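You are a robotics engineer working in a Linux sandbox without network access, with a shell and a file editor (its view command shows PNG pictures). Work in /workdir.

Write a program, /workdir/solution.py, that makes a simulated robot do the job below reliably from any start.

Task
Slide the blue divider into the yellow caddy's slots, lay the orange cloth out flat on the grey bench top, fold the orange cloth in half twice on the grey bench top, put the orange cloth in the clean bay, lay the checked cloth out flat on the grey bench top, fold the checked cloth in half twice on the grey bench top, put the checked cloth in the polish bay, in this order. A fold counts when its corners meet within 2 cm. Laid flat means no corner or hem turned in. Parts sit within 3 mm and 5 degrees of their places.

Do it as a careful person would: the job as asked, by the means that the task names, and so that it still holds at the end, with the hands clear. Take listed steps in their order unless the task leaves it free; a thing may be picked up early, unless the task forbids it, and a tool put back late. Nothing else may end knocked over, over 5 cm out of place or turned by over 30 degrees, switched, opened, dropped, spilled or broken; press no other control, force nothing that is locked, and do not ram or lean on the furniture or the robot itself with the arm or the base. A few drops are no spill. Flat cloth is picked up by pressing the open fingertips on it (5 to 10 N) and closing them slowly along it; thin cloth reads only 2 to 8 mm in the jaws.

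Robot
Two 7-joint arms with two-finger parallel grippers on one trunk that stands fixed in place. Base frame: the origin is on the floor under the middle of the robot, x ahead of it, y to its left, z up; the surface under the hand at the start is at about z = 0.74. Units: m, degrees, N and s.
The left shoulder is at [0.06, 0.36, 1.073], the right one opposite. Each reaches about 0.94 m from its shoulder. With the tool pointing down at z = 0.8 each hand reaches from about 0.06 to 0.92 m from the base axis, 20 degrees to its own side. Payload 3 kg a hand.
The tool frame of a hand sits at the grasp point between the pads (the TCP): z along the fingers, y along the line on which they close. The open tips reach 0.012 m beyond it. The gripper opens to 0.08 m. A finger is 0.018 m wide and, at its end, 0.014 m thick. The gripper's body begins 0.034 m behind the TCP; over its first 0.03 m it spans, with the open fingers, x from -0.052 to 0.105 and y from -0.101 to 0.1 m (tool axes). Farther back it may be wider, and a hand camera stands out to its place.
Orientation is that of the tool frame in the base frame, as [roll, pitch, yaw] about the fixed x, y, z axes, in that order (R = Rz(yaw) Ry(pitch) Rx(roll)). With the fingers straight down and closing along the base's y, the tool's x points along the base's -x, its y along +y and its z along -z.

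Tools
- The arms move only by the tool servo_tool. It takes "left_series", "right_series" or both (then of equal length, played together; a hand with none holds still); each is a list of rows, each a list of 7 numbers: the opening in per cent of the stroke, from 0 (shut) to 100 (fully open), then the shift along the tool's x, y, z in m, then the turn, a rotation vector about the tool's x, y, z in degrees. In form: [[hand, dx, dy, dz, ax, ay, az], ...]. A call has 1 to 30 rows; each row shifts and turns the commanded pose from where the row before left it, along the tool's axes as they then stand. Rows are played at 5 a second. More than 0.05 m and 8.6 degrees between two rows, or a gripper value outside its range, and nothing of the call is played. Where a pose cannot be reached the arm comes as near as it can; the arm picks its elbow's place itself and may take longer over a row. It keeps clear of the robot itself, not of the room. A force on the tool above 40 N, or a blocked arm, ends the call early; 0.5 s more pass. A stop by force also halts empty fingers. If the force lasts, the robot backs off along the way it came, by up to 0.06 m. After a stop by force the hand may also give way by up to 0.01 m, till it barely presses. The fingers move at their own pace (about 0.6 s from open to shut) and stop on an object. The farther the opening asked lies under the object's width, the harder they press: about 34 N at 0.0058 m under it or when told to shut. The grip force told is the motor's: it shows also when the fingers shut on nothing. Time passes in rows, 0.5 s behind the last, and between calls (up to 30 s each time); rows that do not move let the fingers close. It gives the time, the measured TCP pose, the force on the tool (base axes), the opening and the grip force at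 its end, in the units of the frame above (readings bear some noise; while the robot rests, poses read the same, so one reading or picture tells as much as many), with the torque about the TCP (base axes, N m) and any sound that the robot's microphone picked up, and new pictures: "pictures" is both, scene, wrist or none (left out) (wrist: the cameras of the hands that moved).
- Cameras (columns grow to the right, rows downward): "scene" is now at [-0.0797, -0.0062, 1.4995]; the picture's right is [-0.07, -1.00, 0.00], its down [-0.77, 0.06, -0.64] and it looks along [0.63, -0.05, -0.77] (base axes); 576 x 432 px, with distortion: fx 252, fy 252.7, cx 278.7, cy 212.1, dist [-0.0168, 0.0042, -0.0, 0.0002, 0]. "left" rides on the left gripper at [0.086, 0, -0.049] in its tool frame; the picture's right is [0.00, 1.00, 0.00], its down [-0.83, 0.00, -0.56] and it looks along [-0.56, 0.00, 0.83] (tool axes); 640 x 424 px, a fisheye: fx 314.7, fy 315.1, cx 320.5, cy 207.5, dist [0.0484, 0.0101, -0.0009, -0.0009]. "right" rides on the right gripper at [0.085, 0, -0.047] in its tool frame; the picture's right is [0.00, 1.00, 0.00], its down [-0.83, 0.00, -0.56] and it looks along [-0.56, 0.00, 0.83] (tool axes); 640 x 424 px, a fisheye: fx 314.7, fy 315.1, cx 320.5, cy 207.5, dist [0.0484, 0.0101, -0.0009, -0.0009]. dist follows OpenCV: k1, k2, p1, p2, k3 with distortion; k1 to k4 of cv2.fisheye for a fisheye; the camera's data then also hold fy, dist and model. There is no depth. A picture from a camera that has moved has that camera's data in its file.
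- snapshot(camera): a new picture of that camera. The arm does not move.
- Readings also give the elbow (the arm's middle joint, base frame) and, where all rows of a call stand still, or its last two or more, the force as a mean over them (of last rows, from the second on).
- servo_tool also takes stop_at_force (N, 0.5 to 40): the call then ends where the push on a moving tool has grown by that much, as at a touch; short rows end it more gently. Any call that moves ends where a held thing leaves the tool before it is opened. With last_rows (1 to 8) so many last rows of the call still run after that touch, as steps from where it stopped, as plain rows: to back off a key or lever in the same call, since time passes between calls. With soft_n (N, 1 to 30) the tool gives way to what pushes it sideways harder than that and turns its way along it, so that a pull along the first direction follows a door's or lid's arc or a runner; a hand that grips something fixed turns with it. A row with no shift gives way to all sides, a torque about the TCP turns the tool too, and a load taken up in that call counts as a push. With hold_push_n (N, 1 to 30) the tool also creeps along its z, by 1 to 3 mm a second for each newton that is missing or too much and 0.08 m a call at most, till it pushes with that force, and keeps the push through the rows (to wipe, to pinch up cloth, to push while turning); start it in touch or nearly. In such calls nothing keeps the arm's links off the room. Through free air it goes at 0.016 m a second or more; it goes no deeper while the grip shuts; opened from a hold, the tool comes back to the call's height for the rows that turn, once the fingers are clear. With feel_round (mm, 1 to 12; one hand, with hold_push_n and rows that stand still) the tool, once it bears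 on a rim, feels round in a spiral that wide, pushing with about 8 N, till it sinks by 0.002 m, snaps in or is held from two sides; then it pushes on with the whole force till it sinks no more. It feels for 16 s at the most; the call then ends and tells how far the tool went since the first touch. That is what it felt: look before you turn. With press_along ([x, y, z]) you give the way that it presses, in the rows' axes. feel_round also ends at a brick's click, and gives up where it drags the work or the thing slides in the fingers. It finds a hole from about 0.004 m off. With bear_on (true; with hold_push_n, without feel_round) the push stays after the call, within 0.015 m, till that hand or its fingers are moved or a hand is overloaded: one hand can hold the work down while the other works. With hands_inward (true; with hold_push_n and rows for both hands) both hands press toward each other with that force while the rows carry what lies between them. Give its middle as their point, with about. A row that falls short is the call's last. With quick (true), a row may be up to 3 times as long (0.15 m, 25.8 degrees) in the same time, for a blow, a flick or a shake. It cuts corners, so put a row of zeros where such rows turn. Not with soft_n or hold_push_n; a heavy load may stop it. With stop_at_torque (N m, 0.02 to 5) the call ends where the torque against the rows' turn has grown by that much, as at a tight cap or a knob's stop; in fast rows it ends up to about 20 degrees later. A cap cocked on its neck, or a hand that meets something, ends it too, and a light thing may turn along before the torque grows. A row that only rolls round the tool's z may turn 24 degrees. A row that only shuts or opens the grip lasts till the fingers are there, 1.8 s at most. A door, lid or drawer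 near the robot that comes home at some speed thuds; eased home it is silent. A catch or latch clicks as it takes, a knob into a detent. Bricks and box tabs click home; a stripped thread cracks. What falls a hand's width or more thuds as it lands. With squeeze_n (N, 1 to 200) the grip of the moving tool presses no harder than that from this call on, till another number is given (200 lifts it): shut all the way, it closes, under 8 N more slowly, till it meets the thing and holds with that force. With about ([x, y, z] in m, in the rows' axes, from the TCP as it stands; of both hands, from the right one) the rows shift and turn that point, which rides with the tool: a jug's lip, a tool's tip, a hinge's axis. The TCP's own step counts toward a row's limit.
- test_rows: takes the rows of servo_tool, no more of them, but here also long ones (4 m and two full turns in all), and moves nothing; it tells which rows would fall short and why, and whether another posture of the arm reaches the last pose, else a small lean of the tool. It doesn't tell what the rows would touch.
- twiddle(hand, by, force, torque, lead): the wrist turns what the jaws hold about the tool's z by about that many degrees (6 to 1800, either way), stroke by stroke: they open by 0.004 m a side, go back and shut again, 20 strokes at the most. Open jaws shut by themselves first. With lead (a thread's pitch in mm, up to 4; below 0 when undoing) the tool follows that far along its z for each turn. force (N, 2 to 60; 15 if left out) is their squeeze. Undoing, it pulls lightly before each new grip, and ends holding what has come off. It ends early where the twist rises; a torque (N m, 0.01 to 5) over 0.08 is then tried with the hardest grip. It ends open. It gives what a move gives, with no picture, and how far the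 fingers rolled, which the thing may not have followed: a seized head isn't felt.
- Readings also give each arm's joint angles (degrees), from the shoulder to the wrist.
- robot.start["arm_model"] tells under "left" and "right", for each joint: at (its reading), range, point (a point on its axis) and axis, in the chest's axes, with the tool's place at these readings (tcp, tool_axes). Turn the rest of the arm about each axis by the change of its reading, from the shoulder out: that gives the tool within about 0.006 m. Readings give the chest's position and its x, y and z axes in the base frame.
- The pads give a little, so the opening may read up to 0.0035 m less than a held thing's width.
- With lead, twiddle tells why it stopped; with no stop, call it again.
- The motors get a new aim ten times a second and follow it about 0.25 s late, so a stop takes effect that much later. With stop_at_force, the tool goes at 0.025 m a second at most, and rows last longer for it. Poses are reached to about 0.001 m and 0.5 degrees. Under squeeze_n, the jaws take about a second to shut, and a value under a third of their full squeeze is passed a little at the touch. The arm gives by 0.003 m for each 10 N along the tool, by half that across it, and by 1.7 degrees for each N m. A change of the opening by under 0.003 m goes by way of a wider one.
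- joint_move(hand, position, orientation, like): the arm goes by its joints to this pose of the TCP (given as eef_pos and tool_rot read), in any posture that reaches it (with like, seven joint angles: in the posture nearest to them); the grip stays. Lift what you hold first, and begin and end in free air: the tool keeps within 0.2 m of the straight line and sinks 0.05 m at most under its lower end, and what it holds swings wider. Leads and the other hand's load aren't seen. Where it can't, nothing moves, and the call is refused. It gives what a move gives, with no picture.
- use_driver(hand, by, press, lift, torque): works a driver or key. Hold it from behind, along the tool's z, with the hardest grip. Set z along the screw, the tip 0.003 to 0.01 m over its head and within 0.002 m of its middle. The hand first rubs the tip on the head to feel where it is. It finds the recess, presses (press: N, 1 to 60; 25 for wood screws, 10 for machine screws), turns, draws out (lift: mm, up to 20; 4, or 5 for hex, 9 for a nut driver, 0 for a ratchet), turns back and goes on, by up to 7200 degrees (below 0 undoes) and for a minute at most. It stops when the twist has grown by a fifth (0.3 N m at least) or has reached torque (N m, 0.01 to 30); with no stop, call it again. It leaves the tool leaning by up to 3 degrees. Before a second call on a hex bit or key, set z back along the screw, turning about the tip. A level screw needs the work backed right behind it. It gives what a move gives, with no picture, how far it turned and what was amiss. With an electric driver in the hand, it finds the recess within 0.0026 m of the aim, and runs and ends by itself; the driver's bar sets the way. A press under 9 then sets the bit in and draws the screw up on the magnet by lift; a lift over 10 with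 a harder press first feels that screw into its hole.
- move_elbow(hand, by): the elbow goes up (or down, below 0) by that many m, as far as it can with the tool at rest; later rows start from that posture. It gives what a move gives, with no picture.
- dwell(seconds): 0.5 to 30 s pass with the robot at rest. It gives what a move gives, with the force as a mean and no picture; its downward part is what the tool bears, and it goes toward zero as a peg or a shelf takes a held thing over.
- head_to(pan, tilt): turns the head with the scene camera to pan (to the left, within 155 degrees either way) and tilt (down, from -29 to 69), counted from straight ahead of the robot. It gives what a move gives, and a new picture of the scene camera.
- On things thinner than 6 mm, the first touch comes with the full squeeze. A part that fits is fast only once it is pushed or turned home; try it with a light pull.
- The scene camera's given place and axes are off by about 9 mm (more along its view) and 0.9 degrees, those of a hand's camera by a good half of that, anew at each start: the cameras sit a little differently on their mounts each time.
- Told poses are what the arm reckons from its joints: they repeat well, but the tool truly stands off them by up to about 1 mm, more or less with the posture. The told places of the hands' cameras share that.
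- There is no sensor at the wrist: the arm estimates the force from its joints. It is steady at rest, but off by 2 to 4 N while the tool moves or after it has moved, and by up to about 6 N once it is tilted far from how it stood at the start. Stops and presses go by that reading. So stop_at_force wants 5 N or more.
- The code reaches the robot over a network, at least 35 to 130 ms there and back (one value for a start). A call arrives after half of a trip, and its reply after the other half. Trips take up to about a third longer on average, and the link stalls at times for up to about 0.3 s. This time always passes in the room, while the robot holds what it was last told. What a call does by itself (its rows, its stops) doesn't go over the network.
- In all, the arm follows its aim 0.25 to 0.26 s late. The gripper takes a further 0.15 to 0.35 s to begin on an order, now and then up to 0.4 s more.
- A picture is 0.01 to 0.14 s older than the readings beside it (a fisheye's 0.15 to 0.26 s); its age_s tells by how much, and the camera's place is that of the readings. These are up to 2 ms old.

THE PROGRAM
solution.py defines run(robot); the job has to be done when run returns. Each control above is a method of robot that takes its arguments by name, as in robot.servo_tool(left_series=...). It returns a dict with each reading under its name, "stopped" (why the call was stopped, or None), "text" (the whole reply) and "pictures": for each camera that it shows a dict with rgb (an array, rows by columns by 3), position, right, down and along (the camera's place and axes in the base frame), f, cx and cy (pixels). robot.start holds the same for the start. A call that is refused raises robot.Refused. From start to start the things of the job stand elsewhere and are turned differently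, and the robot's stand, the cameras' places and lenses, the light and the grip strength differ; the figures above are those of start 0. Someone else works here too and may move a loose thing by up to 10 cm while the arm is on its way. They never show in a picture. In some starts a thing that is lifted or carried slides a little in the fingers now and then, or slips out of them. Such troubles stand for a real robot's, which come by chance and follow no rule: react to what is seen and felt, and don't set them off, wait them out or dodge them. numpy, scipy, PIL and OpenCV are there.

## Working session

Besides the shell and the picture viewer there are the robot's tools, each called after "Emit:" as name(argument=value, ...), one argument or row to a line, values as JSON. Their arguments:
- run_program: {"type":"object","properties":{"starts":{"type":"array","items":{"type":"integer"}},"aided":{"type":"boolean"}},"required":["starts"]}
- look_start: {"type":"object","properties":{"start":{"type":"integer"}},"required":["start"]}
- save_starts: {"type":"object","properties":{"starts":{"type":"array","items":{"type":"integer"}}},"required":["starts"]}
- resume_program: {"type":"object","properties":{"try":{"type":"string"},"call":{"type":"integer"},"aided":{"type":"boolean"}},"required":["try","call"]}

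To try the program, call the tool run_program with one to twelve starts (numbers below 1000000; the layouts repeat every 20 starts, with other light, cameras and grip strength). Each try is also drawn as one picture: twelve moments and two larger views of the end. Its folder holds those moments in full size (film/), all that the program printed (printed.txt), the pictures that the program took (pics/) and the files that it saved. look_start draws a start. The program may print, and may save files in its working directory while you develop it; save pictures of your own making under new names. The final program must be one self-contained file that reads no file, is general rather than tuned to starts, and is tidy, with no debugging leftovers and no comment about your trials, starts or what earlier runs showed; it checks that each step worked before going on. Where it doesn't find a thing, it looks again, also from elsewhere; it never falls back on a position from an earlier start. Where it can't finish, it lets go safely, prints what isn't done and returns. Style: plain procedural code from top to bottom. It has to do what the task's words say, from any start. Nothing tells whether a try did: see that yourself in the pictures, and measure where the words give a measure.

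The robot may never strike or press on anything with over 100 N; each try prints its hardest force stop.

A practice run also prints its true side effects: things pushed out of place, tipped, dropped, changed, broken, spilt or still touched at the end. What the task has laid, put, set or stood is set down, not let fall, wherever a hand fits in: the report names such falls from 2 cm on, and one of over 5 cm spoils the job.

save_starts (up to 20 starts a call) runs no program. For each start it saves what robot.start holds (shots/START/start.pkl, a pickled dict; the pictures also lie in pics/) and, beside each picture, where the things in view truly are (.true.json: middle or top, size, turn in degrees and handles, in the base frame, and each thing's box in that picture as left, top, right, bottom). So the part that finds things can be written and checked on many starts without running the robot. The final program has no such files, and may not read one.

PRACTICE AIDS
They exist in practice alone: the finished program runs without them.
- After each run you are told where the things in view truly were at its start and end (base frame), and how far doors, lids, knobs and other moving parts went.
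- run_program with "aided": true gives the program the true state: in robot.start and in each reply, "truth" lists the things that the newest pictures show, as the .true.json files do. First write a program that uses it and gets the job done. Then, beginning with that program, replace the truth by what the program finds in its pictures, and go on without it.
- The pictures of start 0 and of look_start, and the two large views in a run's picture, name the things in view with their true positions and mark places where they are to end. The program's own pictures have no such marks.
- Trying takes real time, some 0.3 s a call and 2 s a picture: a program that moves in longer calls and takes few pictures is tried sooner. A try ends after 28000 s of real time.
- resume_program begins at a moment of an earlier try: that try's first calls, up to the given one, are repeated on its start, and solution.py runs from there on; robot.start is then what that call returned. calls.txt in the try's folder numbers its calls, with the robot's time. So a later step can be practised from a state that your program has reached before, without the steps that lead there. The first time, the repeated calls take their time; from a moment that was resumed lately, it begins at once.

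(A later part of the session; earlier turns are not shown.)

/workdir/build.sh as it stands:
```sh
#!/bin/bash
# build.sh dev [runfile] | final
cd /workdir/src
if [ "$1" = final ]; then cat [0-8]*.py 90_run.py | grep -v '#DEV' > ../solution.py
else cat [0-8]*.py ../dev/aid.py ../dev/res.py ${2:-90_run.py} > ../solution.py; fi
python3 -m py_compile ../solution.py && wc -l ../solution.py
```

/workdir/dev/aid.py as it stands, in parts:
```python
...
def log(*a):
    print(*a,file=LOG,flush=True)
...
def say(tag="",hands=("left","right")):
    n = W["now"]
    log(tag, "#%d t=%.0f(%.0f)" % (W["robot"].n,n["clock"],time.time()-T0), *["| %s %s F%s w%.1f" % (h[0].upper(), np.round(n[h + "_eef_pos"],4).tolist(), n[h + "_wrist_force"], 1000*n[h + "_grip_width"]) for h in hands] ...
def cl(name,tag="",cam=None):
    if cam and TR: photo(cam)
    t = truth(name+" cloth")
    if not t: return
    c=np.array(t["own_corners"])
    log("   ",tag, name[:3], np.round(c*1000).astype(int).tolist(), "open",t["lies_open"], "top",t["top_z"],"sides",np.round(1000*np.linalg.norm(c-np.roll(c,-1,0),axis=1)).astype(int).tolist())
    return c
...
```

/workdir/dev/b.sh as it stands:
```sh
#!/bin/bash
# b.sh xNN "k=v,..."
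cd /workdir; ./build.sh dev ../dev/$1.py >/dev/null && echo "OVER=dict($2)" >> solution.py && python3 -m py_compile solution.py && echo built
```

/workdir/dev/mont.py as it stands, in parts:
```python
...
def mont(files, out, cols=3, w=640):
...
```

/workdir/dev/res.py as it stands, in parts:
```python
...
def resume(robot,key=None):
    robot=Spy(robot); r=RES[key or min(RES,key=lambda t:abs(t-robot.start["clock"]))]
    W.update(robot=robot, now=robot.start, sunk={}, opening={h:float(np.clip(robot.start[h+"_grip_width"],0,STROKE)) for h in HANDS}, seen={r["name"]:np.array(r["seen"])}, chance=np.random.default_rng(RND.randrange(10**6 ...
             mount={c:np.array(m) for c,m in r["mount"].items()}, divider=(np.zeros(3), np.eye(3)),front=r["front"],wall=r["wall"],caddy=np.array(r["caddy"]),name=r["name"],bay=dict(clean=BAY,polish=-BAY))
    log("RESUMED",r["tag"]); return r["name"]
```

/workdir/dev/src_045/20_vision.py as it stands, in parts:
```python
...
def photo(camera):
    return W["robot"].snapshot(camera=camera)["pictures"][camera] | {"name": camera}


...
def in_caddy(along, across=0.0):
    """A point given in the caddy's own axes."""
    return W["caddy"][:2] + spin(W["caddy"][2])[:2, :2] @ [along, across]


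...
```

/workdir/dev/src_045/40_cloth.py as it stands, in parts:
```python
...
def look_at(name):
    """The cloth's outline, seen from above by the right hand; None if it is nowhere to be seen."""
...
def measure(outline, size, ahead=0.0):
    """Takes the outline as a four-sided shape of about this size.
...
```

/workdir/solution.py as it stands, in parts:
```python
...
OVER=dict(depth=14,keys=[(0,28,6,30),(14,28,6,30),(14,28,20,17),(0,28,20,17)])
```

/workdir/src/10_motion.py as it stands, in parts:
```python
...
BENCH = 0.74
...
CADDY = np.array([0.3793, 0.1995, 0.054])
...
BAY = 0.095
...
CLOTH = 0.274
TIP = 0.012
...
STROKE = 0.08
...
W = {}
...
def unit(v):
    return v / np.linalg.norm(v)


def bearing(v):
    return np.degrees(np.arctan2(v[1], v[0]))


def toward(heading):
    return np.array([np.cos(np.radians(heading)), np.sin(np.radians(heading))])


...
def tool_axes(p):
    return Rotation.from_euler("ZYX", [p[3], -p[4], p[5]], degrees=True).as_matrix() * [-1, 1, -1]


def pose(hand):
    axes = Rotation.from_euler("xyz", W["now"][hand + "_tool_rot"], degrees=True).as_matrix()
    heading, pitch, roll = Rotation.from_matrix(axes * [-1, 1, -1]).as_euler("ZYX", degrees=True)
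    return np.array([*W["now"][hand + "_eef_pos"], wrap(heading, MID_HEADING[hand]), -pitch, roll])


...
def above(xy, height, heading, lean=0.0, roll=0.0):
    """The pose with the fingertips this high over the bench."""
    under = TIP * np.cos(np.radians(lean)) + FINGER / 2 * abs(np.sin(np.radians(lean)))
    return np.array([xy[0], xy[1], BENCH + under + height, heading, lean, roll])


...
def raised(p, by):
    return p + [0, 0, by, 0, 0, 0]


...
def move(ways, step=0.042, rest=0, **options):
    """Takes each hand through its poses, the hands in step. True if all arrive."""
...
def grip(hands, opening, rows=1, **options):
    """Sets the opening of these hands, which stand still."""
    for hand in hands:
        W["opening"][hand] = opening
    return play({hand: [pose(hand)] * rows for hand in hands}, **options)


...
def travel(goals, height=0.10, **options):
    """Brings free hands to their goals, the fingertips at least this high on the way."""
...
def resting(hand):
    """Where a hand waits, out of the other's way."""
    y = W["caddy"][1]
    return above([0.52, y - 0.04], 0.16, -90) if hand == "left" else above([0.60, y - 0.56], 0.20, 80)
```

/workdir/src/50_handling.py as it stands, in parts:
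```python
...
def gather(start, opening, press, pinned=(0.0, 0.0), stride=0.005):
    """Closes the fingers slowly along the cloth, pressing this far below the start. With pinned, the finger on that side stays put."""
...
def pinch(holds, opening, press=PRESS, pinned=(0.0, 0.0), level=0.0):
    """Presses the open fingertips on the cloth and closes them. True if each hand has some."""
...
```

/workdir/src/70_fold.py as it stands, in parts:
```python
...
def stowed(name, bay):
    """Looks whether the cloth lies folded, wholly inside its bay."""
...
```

View /workdir/view/m.png

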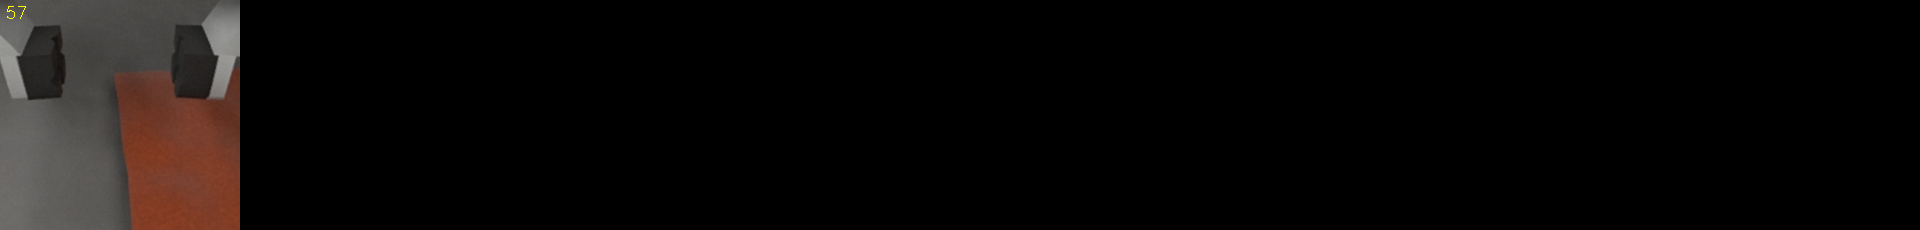

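```bash
cd /workdir; cut -c1-260 runs/057_start111/log.txt; cat runs/057_start111/calls.txt | cut -c1-200 | tail -12; for r in 046 047 048 049 050; do echo $r; grep -E "TRY|pinch|edge|seen|DOWN|STOWED|STOP" runs/${r}_start*/log.txt | cut -c1-190; done
```

```text
RESUMED 35:111:9
look01 #2 t=274(5) elb 0.26 [35, 8, 15, 98, -18, 92, -38]
    seen ora [[404, 27, 747], [408, 27, 741], [401, 26, 744], [399, 24, 745]] open 0.26 top 0.757 sides [7, 8, 3, 6]
TRY {'depth': 14, 'keys': [(0, 28, 6, 30), (14, 28, 6, 30), (14, 28, 20, 17), (0, 28, 20, 17)]}
touch #6 t=283(20) | L [0.5396, -0.0278, 0.7562] F[-1.7, 1.0, 5.9] w29.9 elb 0.19 [10, 8, -5, 127, 1, 45, -75]
   STOP call 7 stopped in row 10 (left hand): the held thing left the tool; the commanded pose is now the measured one
pinch #8 t=287(42) | L [0.5257, -0.0258, 0.756] F[1.6, 0.2, 6.9] w0.0 elb 0.19 [10, 8, -5, 127, 1, 45, -75]
key pinch #10 t=290(52) | L [0.525, -0.026, 0.8149] F[0.4, 1.1, 0.1] w35.0 elb 0.19 [10, 8, -5, 127, 1, 45, -75]
    at ora [[384, 24, 747], [386, 24, 741], [379, 22, 745], [378, 20, 746]] open 0.25 top 0.758 sides [6, 8, 2, 7]
134 272.3 s snapshot
135 273.9 s servo_tool
136 274.0 s snapshot
137 279.2 s servo_tool
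138 279.3 s snapshot
139 281.2 s servo_tool
140 282.8 s servo_tool
141 285.8 s servo_tool
142 287.4 s servo_tool
143 288.7 s servo_tool
144 289.9 s servo_tool
145 289.9 s snapshot
046
    seen ora [[410, 25, 747], [419, 25, 741], [410, 23, 743], [408, 23, 745]] open 0.26 top 0.755 sides [11, 9, 3, 3]
TRY {'depth': 0.023} [[0.5523, 0.0102], [0.5383, -0.1234], [0.4036, -0.1154], [0.4132, 0.0189]]
pinch #6 t=284(137) | L [0.5275, -0.0325, 0.7566] F[2.1, 0.0, 12.3] w5.1 elb 0.20 [14, 8, -9, 127, 2, 45, -76]
    edge ora [[421, 30, 747], [423, 29, 741], [413, 27, 744], [411, 26, 745]] open 0.24 top 0.766 sides [6, 11, 2, 11]
DOWN [122. 130. 136. 138.]
STOWED [147. 145.] out [79. 82.] area 1.09 PAIRS [ 4.  5.  8.  8.  8. 12.]
047
    seen ora [[410, 25, 747], [419, 25, 741], [410, 23, 743], [408, 23, 745]] open 0.26 top 0.755 sides [11, 9, 3, 3]
TRY {'depth': 0.03} [[0.5525, 0.0102], [0.5382, -0.1224], [0.4046, -0.1182], [0.4127, 0.019]]
pinch #6 t=284(18) | L [0.5207, -0.0323, 0.7556] F[2.1, 2.3, 16.2] w3.7 elb 0.20 [14, 8, -9, 127, 2, 45, -76]
    edge ora [[412, 24, 747], [418, 24, 741], [408, 22, 743], [406, 21, 744]] open 0.23 top 0.77 sides [8, 10, 2, 7]
DOWN [104. 137. 137. 137.]
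STOWED [149. 157.] out [81. 80.] area 1.15 PAIRS [ 2.  9.  9. 24. 26. 27.]
048
    seen ora [[410, 25, 747], [419, 25, 741], [410, 23, 743], [408, 23, 745]] open 0.26 top 0.755 sides [11, 9, 3, 3]
TRY {'depth': 0.017} [[0.5523, 0.0102], [0.5384, -0.1227], [0.4046, -0.1175], [0.4127, 0.019]]
pinch #6 t=284(19) | L [0.5342, -0.0332, 0.7559] F[3.1, -0.7, 11.6] w2.0 elb 0.20 [14, 8, -9, 127, 2, 45, -76]
    edge ora [[417, 28, 747], [424, 27, 741], [414, 26, 743], [412, 25, 744]] open 0.25 top 0.763 sides [9, 10, 2, 7]
DOWN [126. 134. 167. 132.]
STOWED [189. 220.] out [111. 136.] area 1.32 PAIRS [ 34.  69.  93. 105. 138. 154.]
049
    seen ora [[410, 25, 747], [419, 25, 741], [410, 23, 743], [408, 23, 745]] open 0.26 top 0.755 sides [11, 9, 3, 3]
TRY {'depth': 0.026} [[0.5523, 0.0102], [0.5384, -0.1227], [0.4046, -0.1175], [0.4127, 0.019]]
pinch #6 t=284(19) | L [0.5243, -0.0321, 0.7558] F[3.1, -0.5, 11.7] w4.4 elb 0.20 [14, 8, -9, 127, 2, 45, -76]
    edge ora [[409, 24, 747], [417, 25, 741], [408, 23, 743], [405, 22, 744]] open 0.25 top 0.762 sides [10, 9, 3, 5]
DOWN [132. 136. 135. 138.]
STOWED [147. 144.] out [81. 76.] area 1.10 PAIRS [2. 4. 4. 5. 8. 9.]
050
    seen ora [[410, 25, 747], [419, 25, 741], [410, 23, 743], [408, 23, 745]] open 0.26 top 0.755 sides [11, 9, 3, 3]
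TRY {'depth': 0.02} [[0.5527, 0.0101], [0.5374, -0.1227], [0.4046, -0.1175], [0.4127, 0.019]]
pinch #6 t=284(19) | L [0.5311, -0.0325, 0.756] F[3.3, -0.6, 11.8] w2.4 elb 0.20 [14, 8, -9, 127, 2, 45, -76]
    edge ora [[433, 33, 746], [425, 27, 741], [415, 26, 744], [413, 25, 745]] open 0.24 top 0.77 sides [11, 10, 2, 22]
DOWN [ 88. 136. 119. 111.]
STOWED [152. 159.] out [101. 106.] area 1.07 PAIRS [ 7. 22. 26. 51. 55. 71.]
```

```bash
cd /workdir; cut -c1-230 runs/054_start111/log.txt
cat > dev/x32.py <<'E'
def finish(name,along,length,tilt):
    middle=BAY; along_,sense=middle+0.016+(0.043-along),-1
    def over(across,height,roll=0.0): return above(in_caddy(along_,sense*across),height,W["caddy"][2]-180,tilt,roll)
    move({"left":[raised(pose("left"),0.07),over(-0.165,length+0.10),over(-0.165,length+0.038)]},step=0.03,rest=2)
    say("over bay",["left"]); c=cl(name,"hang","left"); photo("scene"); log("DOWN",np.round(1000*(pose("left")[2]-c[:,2])),"xy",np.round(1000*(c[:,:2]-pose("left")[:2])).tolist())
    arc=[over(-0.098+(length-0.018)*np.sin(a),CADDY[2]+(length-0.018)*np.cos(a)) for a in (0,0.4,0.8,1.2)]
    r=OVER.get("roll",0)
    move({"left":[*arc,over(length-0.095,0.04,r),over(length-0.066,OVER.get("low",0.016),r)]},step=0.015); cl(name,"before","left")
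    grip(["left"],0.035); move({"left":raised(pose("left"),0.10)},step=0.02)
    stowed(name,"clean")
def attempt(name,depth=0.032,h=0.10,lean=30,along=0.043,bite=0.024,full=True,**kw):
    outline=look_at(name); corners=measure(outline,np.full(2,CLOTH/2))[0]; log("TRY",OVER)
    d=unit(corners[3]-corners[1]); heading=bearing(d)-90; e=toward(heading)
    tip=corners[1]+((outline-corners[1])@d).min()*d; opening=0.044
    pinch({"right":(tip+(depth-opening/2)*d,heading,0.0,1.5)},opening,0.003,d)
    say("key pinch",["right"]); cl(name,"at","right")
    start=pose("right"); top=start[:2]+(h-0.015)*d
    move({"right":[above(start[:2]+0.25*h*d,0.6*h,heading,8),above(top,h,heading,15)]},step=0.02,rest=1)
    side=(CLOTH/2-along)/2**0.5; inside=(bite-TIP)/2**0.5; z=BENCH+h+depth-side-inside
    goal=np.array([*(top+(side-inside)*e),z,heading-180,lean,0]); back=goal.copy(); back[:3]-=0.06*tool_axes(goal)[:,2]
    W["opening"]["left"]=0.06
    log(travel({"left":back},height=0.08,rest=2)); say("key near"); cl(name,"at","left"); photo("scene")
    log(move({"left":goal},step=0.015,rest=1)); say("key round"); cl(name,"at","left")
    gather({"left":goal},0.06,0.0,stride=0.01); say("key closed"); cl(name,"at","left")
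    length=CLOTH/2-bite; tilt=lean-45; gap=2**0.5*side-0.015
    L=above(goal[:2],length+0.03,heading-180,tilt); R=above(goal[:2]-gap*e,length+0.03+OVER.get("rz",0.0),heading,50)
    log(move({"left":L,"right":R},step=0.02,rest=1)); say("key level"); cl(name,"at","left"); photo("scene")
    grip(["right"],0.035); p=pose("right"); p[:3]-=0.07*tool_axes(p)[:,2]; move({"right":[p,resting("right")]})
    say("key free"); cl(name,"at","left")
    if full: finish(name,along,length,tilt)
def run(robot):
    name=resume(robot,OVER.get("res",241.4)); W["opening"].update(left=STROKE,right=STROKE); W["seen"][name]=np.array(OVER.get("seen",[0.46,-0.055]))
    attempt(name,**OVER)
E
dev/b.sh x32 "lean=35"
```

```text
RESUMED 35:111:9
look01 #2 t=274(3) elb 0.26 [35, 8, 15, 98, -18, 92, -38]
    seen ora [[404, 27, 747], [408, 27, 741], [401, 26, 744], [399, 24, 745]] open 0.26 top 0.757 sides [7, 8, 3, 6]
TRY {'depth': 28, 'steps': 1, 'keys': [(36, -1.5, -1), (18, -1.5, -1), (10, -1.5, -1), (0, -1.5, -1)]}
   STOP call 6 stopped in row 7 (left hand): the held thing left the tool; the commanded pose is now the measured one
key [18.0, -1.5, -1.0] #6 t=284(17) | L [0.5139, -0.1055, 0.7566] F[-0.8, 1.1, 2.5] w17.8 elb 0.19 [10, 8, -5, 127, 1, 45, -75]
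    at ora [[408, 22, 747], [412, 23, 741], [405, 21, 744], [403, 20, 745]] open 0.26 top 0.757 sides [7, 8, 2, 6]
key [10.0, -1.5, -1.0] #8 t=285(23) | L [0.51, -0.101, 0.7557] F[1.1, -2.4, 11.2] w9.2 elb 0.19 [10, 8, -5, 127, 1, 45, -75]
    at ora [[407, 23, 747], [411, 24, 741], [404, 22, 744], [402, 20, 745]] open 0.25 top 0.757 sides [7, 8, 3, 6]
key [0.0, -1.5, -1.0] #10 t=287(29) | L [0.5042, -0.0944, 0.7557] F[2.0, -2.0, 11.8] w3.5 elb 0.19 [10, 8, -5, 127, 1, 45, -75]
    at ora [[404, 27, 747], [408, 27, 741], [401, 25, 744], [399, 24, 745]] open 0.25 top 0.757 sides [7, 8, 2, 6]
    peeled ora [[419, 41, 785], [467, 23, 782], [446, 20, 776], [433, 21, 774]] open 0.1 top 0.954 sides [51, 22, 13, 27]
over bay #14 t=296(58) | L [0.8039, 0.3843, 0.9595] F[-1.1, 0.7, 0.4] w3.3 elb 0.19 [10, 8, -5, 127, 1, 45, -75]
    hang ora [[841, 383, 789], [834, 339, 787], [819, 352, 781], [822, 364, 778]] open 0.1 top 0.959 sides [45, 21, 13, 29]
DOWN [170. 172. 178. 182.] xy [[37.0, -1.0], [30.0, -45.0], [15.0, -32.0], [18.0, -20.0]]
in bay #17 t=303(79) | L [0.6139, 0.1984, 0.79] F[-1.3, 1.0, 1.3] w3.3 elb 0.19 [10, 8, -5, 127, 1, 45, -75]
    before ora [[731, 269, 747], [721, 223, 745], [722, 245, 745], [721, 270, 745]] open 0.18 top 0.797 sides [47, 22, 25, 10]
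    stowed ora [[730, 269, 750], [721, 223, 745], [722, 245, 745], [721, 270, 745]] open 0.19 top 0.797 sides [47, 22, 25, 10]
STOWED [133. 144.] out [ 85. 100.] area 0.77 PAIRS [10. 22. 25. 26. 47. 47.]
built
```

Emit:
resume_program(
  try="051_start111",
  call=134,
  aided=true,
)

```text
start 111: the program ran to its end; ended at 330 s after 31 calls; force stops 0; side effects: none; picture: runs/058_start111/film.png
truly, at the start (base frame, m): blue divider middle [0.551, 0.437, 0.78], turned -94.0 degrees; orange cloth middle [0.512, -0.271, 0.758], its own corners [[0.489, -0.289, 0.741], [0.45, -0.206, 0.741], [0.538, -0.183, 0.741], [0.585, -0.351, 0.741]], 30% lying open; grey bench top top [0.745, 0.295, 0.74], turned 90.0 degrees; clean bay top [0.67, 0.25, 0.744], turned -180.0 degrees; checked cloth middle [0.738, -0.255, 0.757], its own corners [[0.794, -0.303, 0.744], [0.783, -0.192, 0.743], [0.73, -0.143, 0.744], [0.703, -0.316, 0.745]], 27% lying open; polish bay top [0.48, 0.25, 0.744], turned -180.0 degrees; yellow wiper caddy middle [0.575, 0.25, 0.767], turned -180.0 degrees; divider rest middle [0.551, 0.437, 0.751], turned -94.0 degrees
truly, at the end (base frame, m): blue divider middle [0.574, 0.249, 0.778], turned -180.0 degrees; orange cloth middle [0.66, 0.214, 0.755], its own corners [[0.713, 0.297, 0.749], [0.722, 0.216, 0.745], [0.729, 0.222, 0.748], [0.731, 0.248, 0.745]], 22% lying open; grey bench top top [0.745, 0.295, 0.74], turned 90.0 degrees; clean bay top [0.67, 0.25, 0.744], turned -180.0 degrees; checked cloth middle [0.77, -0.423, 0.758], its own corners [[0.725, -0.461, 0.742], [0.77, -0.379, 0.749], [0.819, -0.42, 0.741], [0.715, -0.387, 0.741]], 19% lying open; polish bay top [0.48, 0.25, 0.744], turned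 -180.0 degrees; yellow wiper caddy middle [0.575, 0.25, 0.767], turned -180.0 degrees; divider rest middle [0.551, 0.437, 0.751], turned -94.0 degrees
```

```bash
cd /workdir; cut -c1-230 runs/058_start111/log.txt; cat dev/mont.py; ls runs/058_start111/pics
```

```text
RESUMED 35:111:9
look01 #2 t=274(5) elb 0.26 [35, 8, 15, 98, -18, 92, -38]
    seen ora [[404, 27, 747], [408, 27, 741], [401, 26, 744], [399, 24, 745]] open 0.26 top 0.757 sides [7, 8, 3, 6]
TRY {'lean': 35}
touch #4 t=280(17) | R [0.5172, -0.1081, 0.7547] F[-0.4, -2.4, 5.8] w43.8 elb 0.28 [25, 31, 4, 130, 0, 18, -13]
pinch #5 t=283(40) | R [0.5056, -0.0924, 0.7548] F[2.6, -3.7, 11.3] w4.0 elb 0.29 [27, 31, 3, 131, 0, 17, -10]
key pinch #5 t=283(40) | R [0.5056, -0.0924, 0.7548] F[2.6, -3.7, 11.3] w4.0 elb 0.29 [27, 31, 3, 131, 0, 17, -10]
    at ora [[405, 25, 747], [408, 26, 741], [401, 24, 744], [400, 23, 745]] open 0.24 top 0.757 sides [7, 8, 2, 6]
True
key near #8 t=290(70) | L [0.5198, 0.0325, 0.8457] F[0.0, 0.1, 0.6] w59.8 | R [0.4475, -0.0277, 0.852] F[-0.9, -0.5, -1.6] w3.7 elb 0.28 [37, 14, 4, 144, -2, 7, 0]
    at ora [[399, 28, 747], [405, 29, 741], [398, 27, 744], [395, 25, 744]] open 0.13 top 0.853 sides [9, 8, 4, 6]
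True
key round #11 t=292(81) | L [0.4939, 0.0097, 0.7968] F[-0.5, -0.3, 2.2] w59.8 | R [0.4474, -0.0276, 0.852] F[-1.6, 0.4, -0.6] w3.7 elb 0.28 [37, 14, 4, 144, -2, 7, 0]
    at ora [[399, 28, 747], [405, 29, 741], [398, 27, 744], [395, 25, 744]] open 0.13 top 0.853 sides [9, 8, 4, 6]
pinch #13 t=297(103) | L [0.4936, 0.0103, 0.7975] F[0.3, -0.2, 0.8] w4.0 elb 0.28 [37, 14, 4, 144, -2, 7, 0]
key closed #13 t=297(103) | L [0.4936, 0.0103, 0.7975] F[0.3, -0.2, 0.8] w4.0 | R [0.4474, -0.0276, 0.852] F[-1.1, -0.5, 0.6] w3.7 elb 0.28 [37, 14, 4, 144, -2, 7, 0]
    at ora [[402, 29, 747], [408, 30, 741], [400, 28, 744], [398, 26, 745]] open 0.13 top 0.853 sides [9, 9, 3, 5]
   STOP call 15 stopped in row 5 (right hand): the arm was blocked (forearm on something outside); the commanded pose is now the measured one
   SHORT [[0.0, 0.0, 0.044, 0.227, 20.6, 0.1], [0.004, 0.007, 0.02, 0.473, 16.0, 0.3]] stopped in row 5 (right hand): the arm was blocked (forearm on something outside); the commanded pose is now the measured one
False
key level #15 t=301(124) | L [0.4937, 0.0098, 0.8525] F[-0.9, 0.4, 0.7] w4.0 | R [0.4385, -0.0345, 0.8772] F[-1.4, -1.1, 0.0] w3.7 elb 0.11 [-39, 35, 69, 141, -118, 21, 88]
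    at ora [[475, 36, 742], [485, 27, 741], [480, 35, 741], [477, 36, 742]] open 0.08 top 0.885 sides [13, 9, 3, 2]
   STOP call 19 stopped in row 5 (right hand): the arm was blocked (forearm on something outside); the commanded pose is now the measured one
   SHORT [[0.163, 0.215, 0.016, 31.3, 28.3, 1.8]] stopped in row 5 (right hand): the arm was blocked (forearm on something outside); the commanded pose is now the measured one
key free #19 t=305(144) | L [0.4929, 0.008, 0.8527] F[-0.9, 0.2, 1.0] w4.0 | R [0.4371, -0.0947, 0.9355] F[0.1, -0.9, 0.5] w34.8 elb 0.11 [-71, 18, 92, 153, -72, 6, 39]
    at ora [[474, 36, 742], [485, 27, 741], [480, 34, 741], [476, 36, 742]] open 0.08 top 0.878 sides [14, 9, 5, 2]
over bay #21 t=311(170) | L [0.6869, 0.4146, 0.9041] F[-0.2, 1.6, 1.3] w3.7 elb 0.11 [-71, 18, 92, 153, -72, 6, 40]
    hang ora [[729, 431, 788], [732, 420, 788], [732, 426, 782], [729, 425, 780]] open 0.07 top 0.922 sides [11, 8, 4, 10]
DOWN [116. 116. 122. 124.] xy [[42.0, 16.0], [45.0, 5.0], [45.0, 11.0], [42.0, 10.0]]
    before ora [[715, 298, 751], [722, 216, 745], [729, 222, 747], [730, 248, 745]] open 0.18 top 0.793 sides [83, 9, 26, 53]
   straighten right [-71.4, 18.2, 92.2, 153.2, -72.2, 5.5, 39.5]
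    stowed ora [[713, 297, 749], [722, 216, 745], [729, 222, 748], [731, 248, 745]] open 0.22 top 0.774 sides [82, 10, 26, 52]
STOWED [147. 138.] out [83. 94.] area 0.91 PAIRS [10. 26. 33. 52. 77. 82.]
import sys, glob, cv2, numpy as np, os
def mont(files, out, cols=3, w=640):
    ims=[]
    for f in files:
        im=cv2.imread(f) if isinstance(f,str) else f
        h=int(w*0.6625)
        s=min(w/im.shape[1],h/im.shape[0])
        im=cv2.resize(im,None,fx=s,fy=s,interpolation=cv2.INTER_AREA if s<1 else cv2.INTER_CUBIC)
        c=np.zeros((h,w,3),np.uint8); c[:im.shape[0],:im.shape[1]]=im[:h,:w]
        if isinstance(f,str): cv2.putText(c,os.path.basename(f)[:-4],(5,18),0,0.55,(0,255,255),1)
        ims.append(c)
    while len(ims)%cols: ims.append(np.zeros_like(ims[0]))
    cv2.imwrite(out,np.vstack([np.hstack(ims[i:i+cols]) for i in range(0,len(ims),cols)]))
if __name__=="__main__":
    a=sys.argv[1].split(":"); d=glob.glob("/workdir/runs/%03d_start%s"%(int(a[0]),a[1] if len(a)>1 else "*"))[0]
    files=sorted(glob.glob(d+'/pics/*.png'))
    cols=int(os.environ.get('C',3)); w=int(os.environ.get('W',640))
    if len(sys.argv)>2:
        keep=[]
        for a in sys.argv[2:]:
            if '-' in a and a[0].isdigit():
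                lo,hi=map(int,a.split('-')); keep+=[f for f in files if lo<=int(os.path.basename(f)[:3])<=hi]
            elif a.isdigit(): keep+=[f for f in files if int(os.path.basename(f)[:3])==int(a)]
            else: keep+=sorted(glob.glob(d+'/'+a))
        files=keep
    mont(files,'/workdir/view/m.png',cols,w); print(len(files))
169_right.json
169_right.png
171_right.json
171_right.png
175_right.json
175_right.png
179_left.json
179_left.png
180_scene.json
180_scene.png
182_left.json
182_left.png
184_left.json
184_left.png
186_left.json
186_left.png
187_scene.json
187_scene.png
190_left.json
190_left.png
192_left.json
192_left.png
193_scene.json
193_scene.png
195_left.json
195_left.png
202_left.json
202_left.png
```

```bash
cd /workdir; python3 - <<'P'
import cv2,numpy as np,sys
sys.path.insert(0,'dev')
from mont import mont
d='runs/058_start111/pics/'
ims=[]
for f in ['179_left','182_left','184_left','186_left','190_left','192_left','195_left','202_left','193_scene']:
    im=cv2.imread(d+f+'.png'); im=np.clip(im*(100/np.median(im)),0,255).astype(np.uint8); cv2.putText(im,f,(5,18),0,0.55,(0,255,255),1); ims.append(im)
mont(ims,'view/m.png',3,560)
P
```

```text
(no output)
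```

View /workdir/view/m.png

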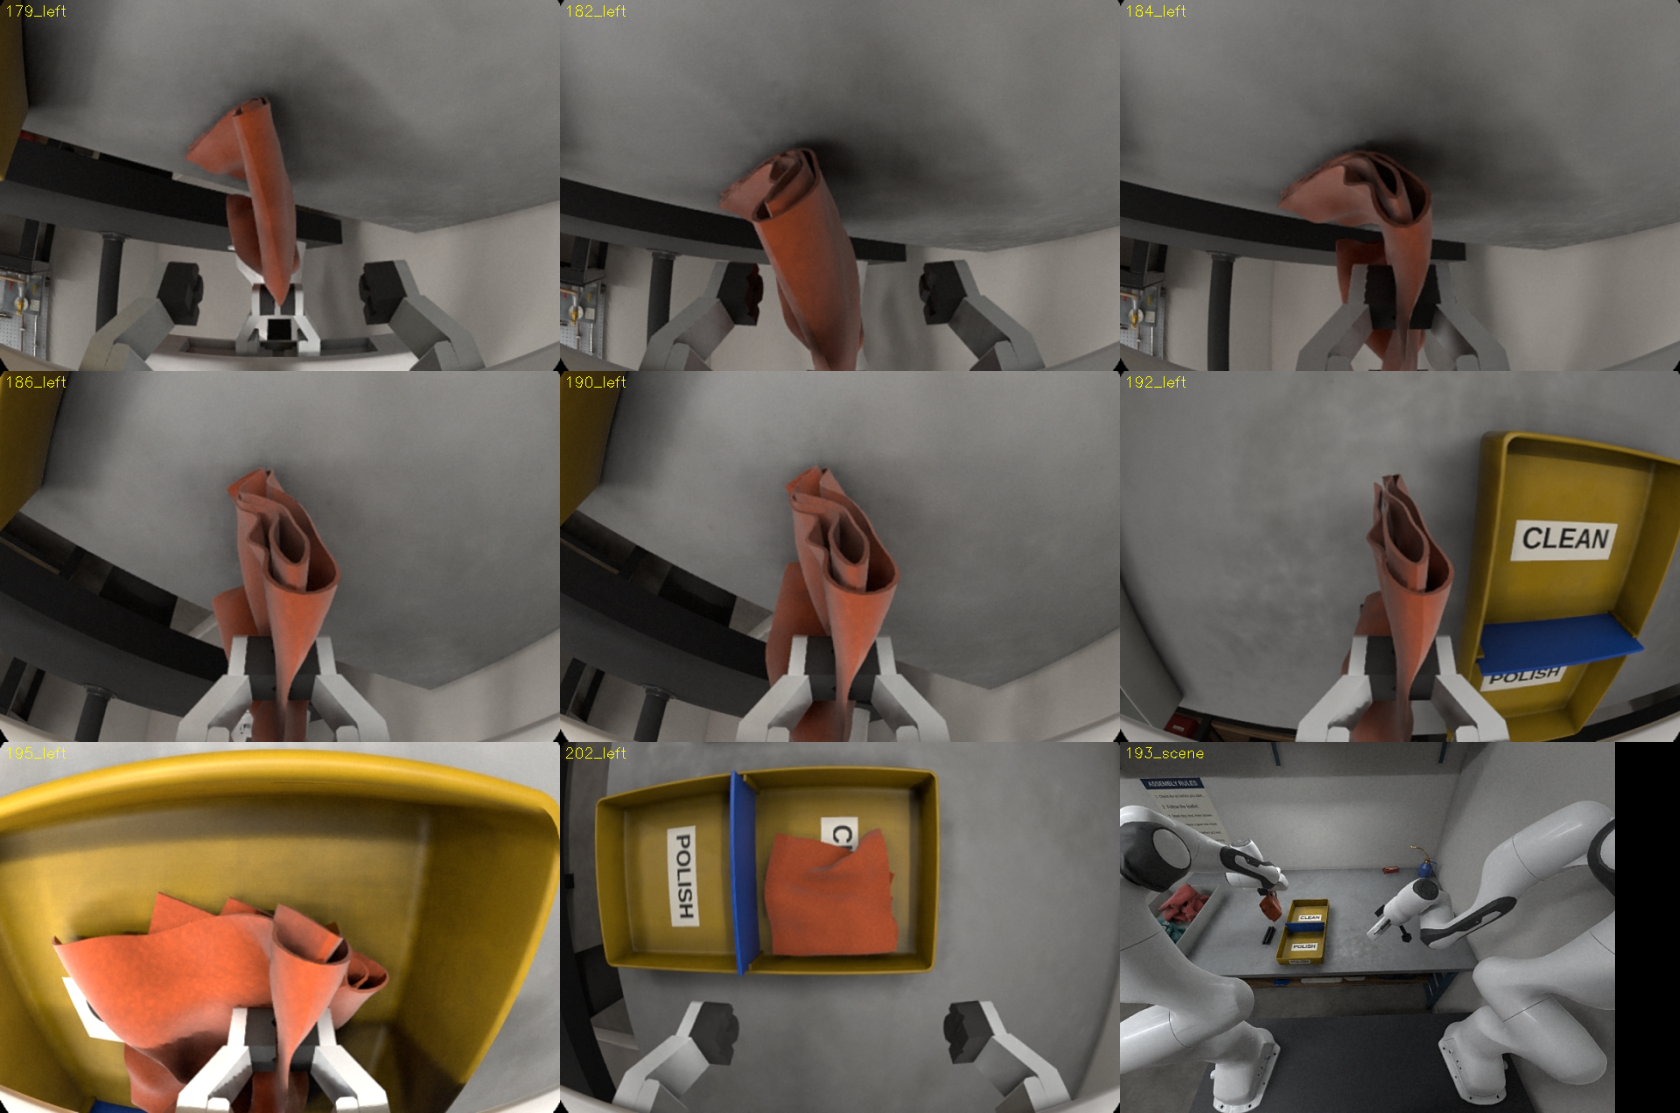

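```bash
cd /workdir
python3 - <<'P'
s=open('dev/x32.py').read()
a=s.index("def finish"); b=s.index("def attempt")
s=s[:a]+'''def finish(name,along,length,tilt):
    middle=BAY; along_,sense=middle+0.016+(0.043-along),-1; radius=length-OVER.get("lap",0.035)
    def over(across,height,roll=0.0): return above(in_caddy(along_,sense*across),height,W["caddy"][2]-180,tilt,roll)
    p=pose("left"); move({"left":[above(p[:2],length+0.03,p[3],tilt),above(p[:2],length+0.10,p[3],tilt),over(-0.165,length+0.10),over(-0.165,CADDY[2]+radius)]},step=0.03,rest=2)
    say("over bay",["left"]); c=cl(name,"hang","left"); photo("scene"); log("DOWN",np.round(1000*(pose("left")[2]-c[:,2])),"xy",np.round(1000*(c[:,:2]-pose("left")[:2])).tolist())
    arc=[over(-0.098+radius*np.sin(a),CADDY[2]+radius*np.cos(a)) for a in (0,0.4,0.8,1.2)]
    r=OVER.get("roll",0)
    move({"left":arc},step=0.015); cl(name,"arc","left")
    move({"left":[over(length-0.10,0.045,r),over(length-0.066,OVER.get("low",0.016),r)]},step=0.015); cl(name,"before","left")
    grip(["left"],0.035); move({"left":raised(pose("left"),0.10)},step=0.02)
    stowed(name,"clean")
'''+s[b:]
s=s.replace("heading,8),above(top,h,heading,15)]","heading,3),above(top,h,heading,6)]")
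a=s.index("    L=above(goal"); b=s.index('    grip(["right"],0.035)')
s=s[:a]+s[b:]
s=s.replace('; say("key near"); cl(name,"at","left"); photo("scene")','').replace('; say("key round"); cl(name,"at","left")','')
open('dev/x32.py','w').write(s)
P
cat > dev/m2.py <<'E'
import cv2,numpy as np,sys,glob
sys.path.insert(0,'/workdir/dev')
from mont import mont
ims=[]
for r in sys.argv[2:]:
    fs=sorted(glob.glob(f"/workdir/runs/{int(r):03d}_start*/pics/*_left.png"))[-int(sys.argv[1]):]
    for f in fs:
        im=cv2.imread(f); im=np.clip(im*(100/np.median(im)),0,255).astype(np.uint8)[20:400,60:580].copy(); cv2.putText(im,r+" "+f[-12:-9],(5,18),0,0.6,(0,255,255),1); ims.append(im)
mont(ims,'/workdir/view/m.png',int(sys.argv[1]),1680//int(sys.argv[1]))
E
dev/b.sh x32 "lean=40"
```

```text
built
```

Emit:
resume_program(
  try="051_start111",
  call=134,
  aided=true,
)

```text
start 111: the program ran to its end; ended at 321 s after 25 calls; force stops 0; side effects: none; picture: runs/059_start111/film.png
truly, at the start (base frame, m): blue divider middle [0.551, 0.437, 0.78], turned -94.0 degrees; orange cloth middle [0.512, -0.271, 0.758], its own corners [[0.489, -0.289, 0.741], [0.45, -0.206, 0.741], [0.538, -0.183, 0.741], [0.585, -0.351, 0.741]], 30% lying open; grey bench top top [0.745, 0.295, 0.74], turned 90.0 degrees; clean bay top [0.67, 0.25, 0.744], turned -180.0 degrees; checked cloth middle [0.738, -0.255, 0.757], its own corners [[0.794, -0.303, 0.744], [0.783, -0.192, 0.743], [0.73, -0.143, 0.744], [0.703, -0.316, 0.745]], 27% lying open; polish bay top [0.48, 0.25, 0.744], turned -180.0 degrees; yellow wiper caddy middle [0.575, 0.25, 0.767], turned -180.0 degrees; divider rest middle [0.551, 0.437, 0.751], turned -94.0 degrees
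truly, at the end (base frame, m): blue divider middle [0.574, 0.249, 0.778], turned -180.0 degrees; orange cloth middle [0.67, 0.241, 0.748], its own corners [[0.734, 0.303, 0.751], [0.74, 0.299, 0.745], [0.738, 0.305, 0.749], [0.734, 0.307, 0.75]], 27% lying open; grey bench top top [0.745, 0.295, 0.74], turned 90.0 degrees; clean bay top [0.67, 0.25, 0.744], turned -180.0 degrees; checked cloth middle [0.77, -0.423, 0.758], its own corners [[0.725, -0.461, 0.742], [0.77, -0.379, 0.749], [0.819, -0.42, 0.741], [0.715, -0.387, 0.741]], 19% lying open; polish bay top [0.48, 0.25, 0.744], turned -180.0 degrees; yellow wiper caddy middle [0.575, 0.25, 0.767], turned -180.0 degrees; divider rest middle [0.551, 0.437, 0.751], turned -94.0 degrees
```

```bash
cd /workdir; cut -c1-230 runs/059_start111/log.txt | tail -n +6; python3 dev/m2.py 6 59
```

```text
pinch #5 t=284(32) | R [0.5045, -0.0918, 0.7547] F[2.6, -3.9, 11.2] w3.7 elb 0.29 [28, 31, 3, 131, 0, 18, -10]
key pinch #5 t=284(32) | R [0.5045, -0.0918, 0.7547] F[2.6, -3.9, 11.2] w3.7 elb 0.29 [28, 31, 3, 131, 0, 18, -10]
    at ora [[405, 26, 747], [408, 27, 741], [401, 25, 744], [400, 23, 745]] open 0.24 top 0.757 sides [7, 8, 2, 6]
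True
True
pinch #10 t=295(79) | L [0.4934, 0.0108, 0.7969] F[0.6, -0.1, 1.4] w4.0 elb 0.28 [36, 15, 4, 139, -2, 20, 2]
key closed #10 t=295(79) | L [0.4934, 0.0108, 0.7969] F[0.6, -0.1, 1.4] w4.0 | R [0.4474, -0.0274, 0.851] F[-0.5, 0.6, 0.0] w3.7 elb 0.28 [36, 15, 4, 139, -2, 20, 2]
    at ora [[400, 29, 747], [407, 30, 741], [399, 28, 743], [396, 27, 744]] open 0.12 top 0.853 sides [9, 8, 3, 5]
key free #13 t=299(95) | L [0.4933, 0.0109, 0.797] F[0.7, -1.2, 1.3] w4.0 | R [0.6007, -0.309, 0.9521] F[-0.1, -0.1, -0.2] w34.8 elb 0.19 [13, 8, -8, 127, 2, 45, -76]
    at ora [[399, 29, 747], [406, 30, 741], [399, 28, 744], [396, 26, 744]] open 0.13 top 0.858 sides [9, 8, 4, 5]
over bay #15 t=306(127) | L [0.6862, 0.4149, 0.8851] F[0.4, 1.2, 0.4] w4.0 elb 0.19 [14, 8, -8, 127, 2, 45, -76]
    hang ora [[727, 432, 765], [730, 422, 763], [731, 425, 757], [728, 426, 756]] open 0.07 top 0.899 sides [11, 7, 3, 11]
DOWN [120. 122. 128. 129.] xy [[41.0, 17.0], [44.0, 7.0], [45.0, 10.0], [42.0, 11.0]]
    arc ora [[734, 338, 749], [739, 325, 745], [738, 336, 747], [734, 339, 747]] open 0.14 top 0.849 sides [14, 11, 5, 2]
    before ora [[731, 304, 751], [739, 300, 745], [738, 305, 749], [733, 308, 750]] open 0.22 top 0.784 sides [11, 6, 6, 5]
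    stowed ora [[734, 303, 751], [740, 299, 745], [738, 305, 749], [734, 307, 750]] open 0.27 top 0.757 sides [9, 7, 5, 4]
STOWED [142. 139.] out [71. 84.] area 1.01 PAIRS [ 4.  5.  5.  7.  9. 11.]
```

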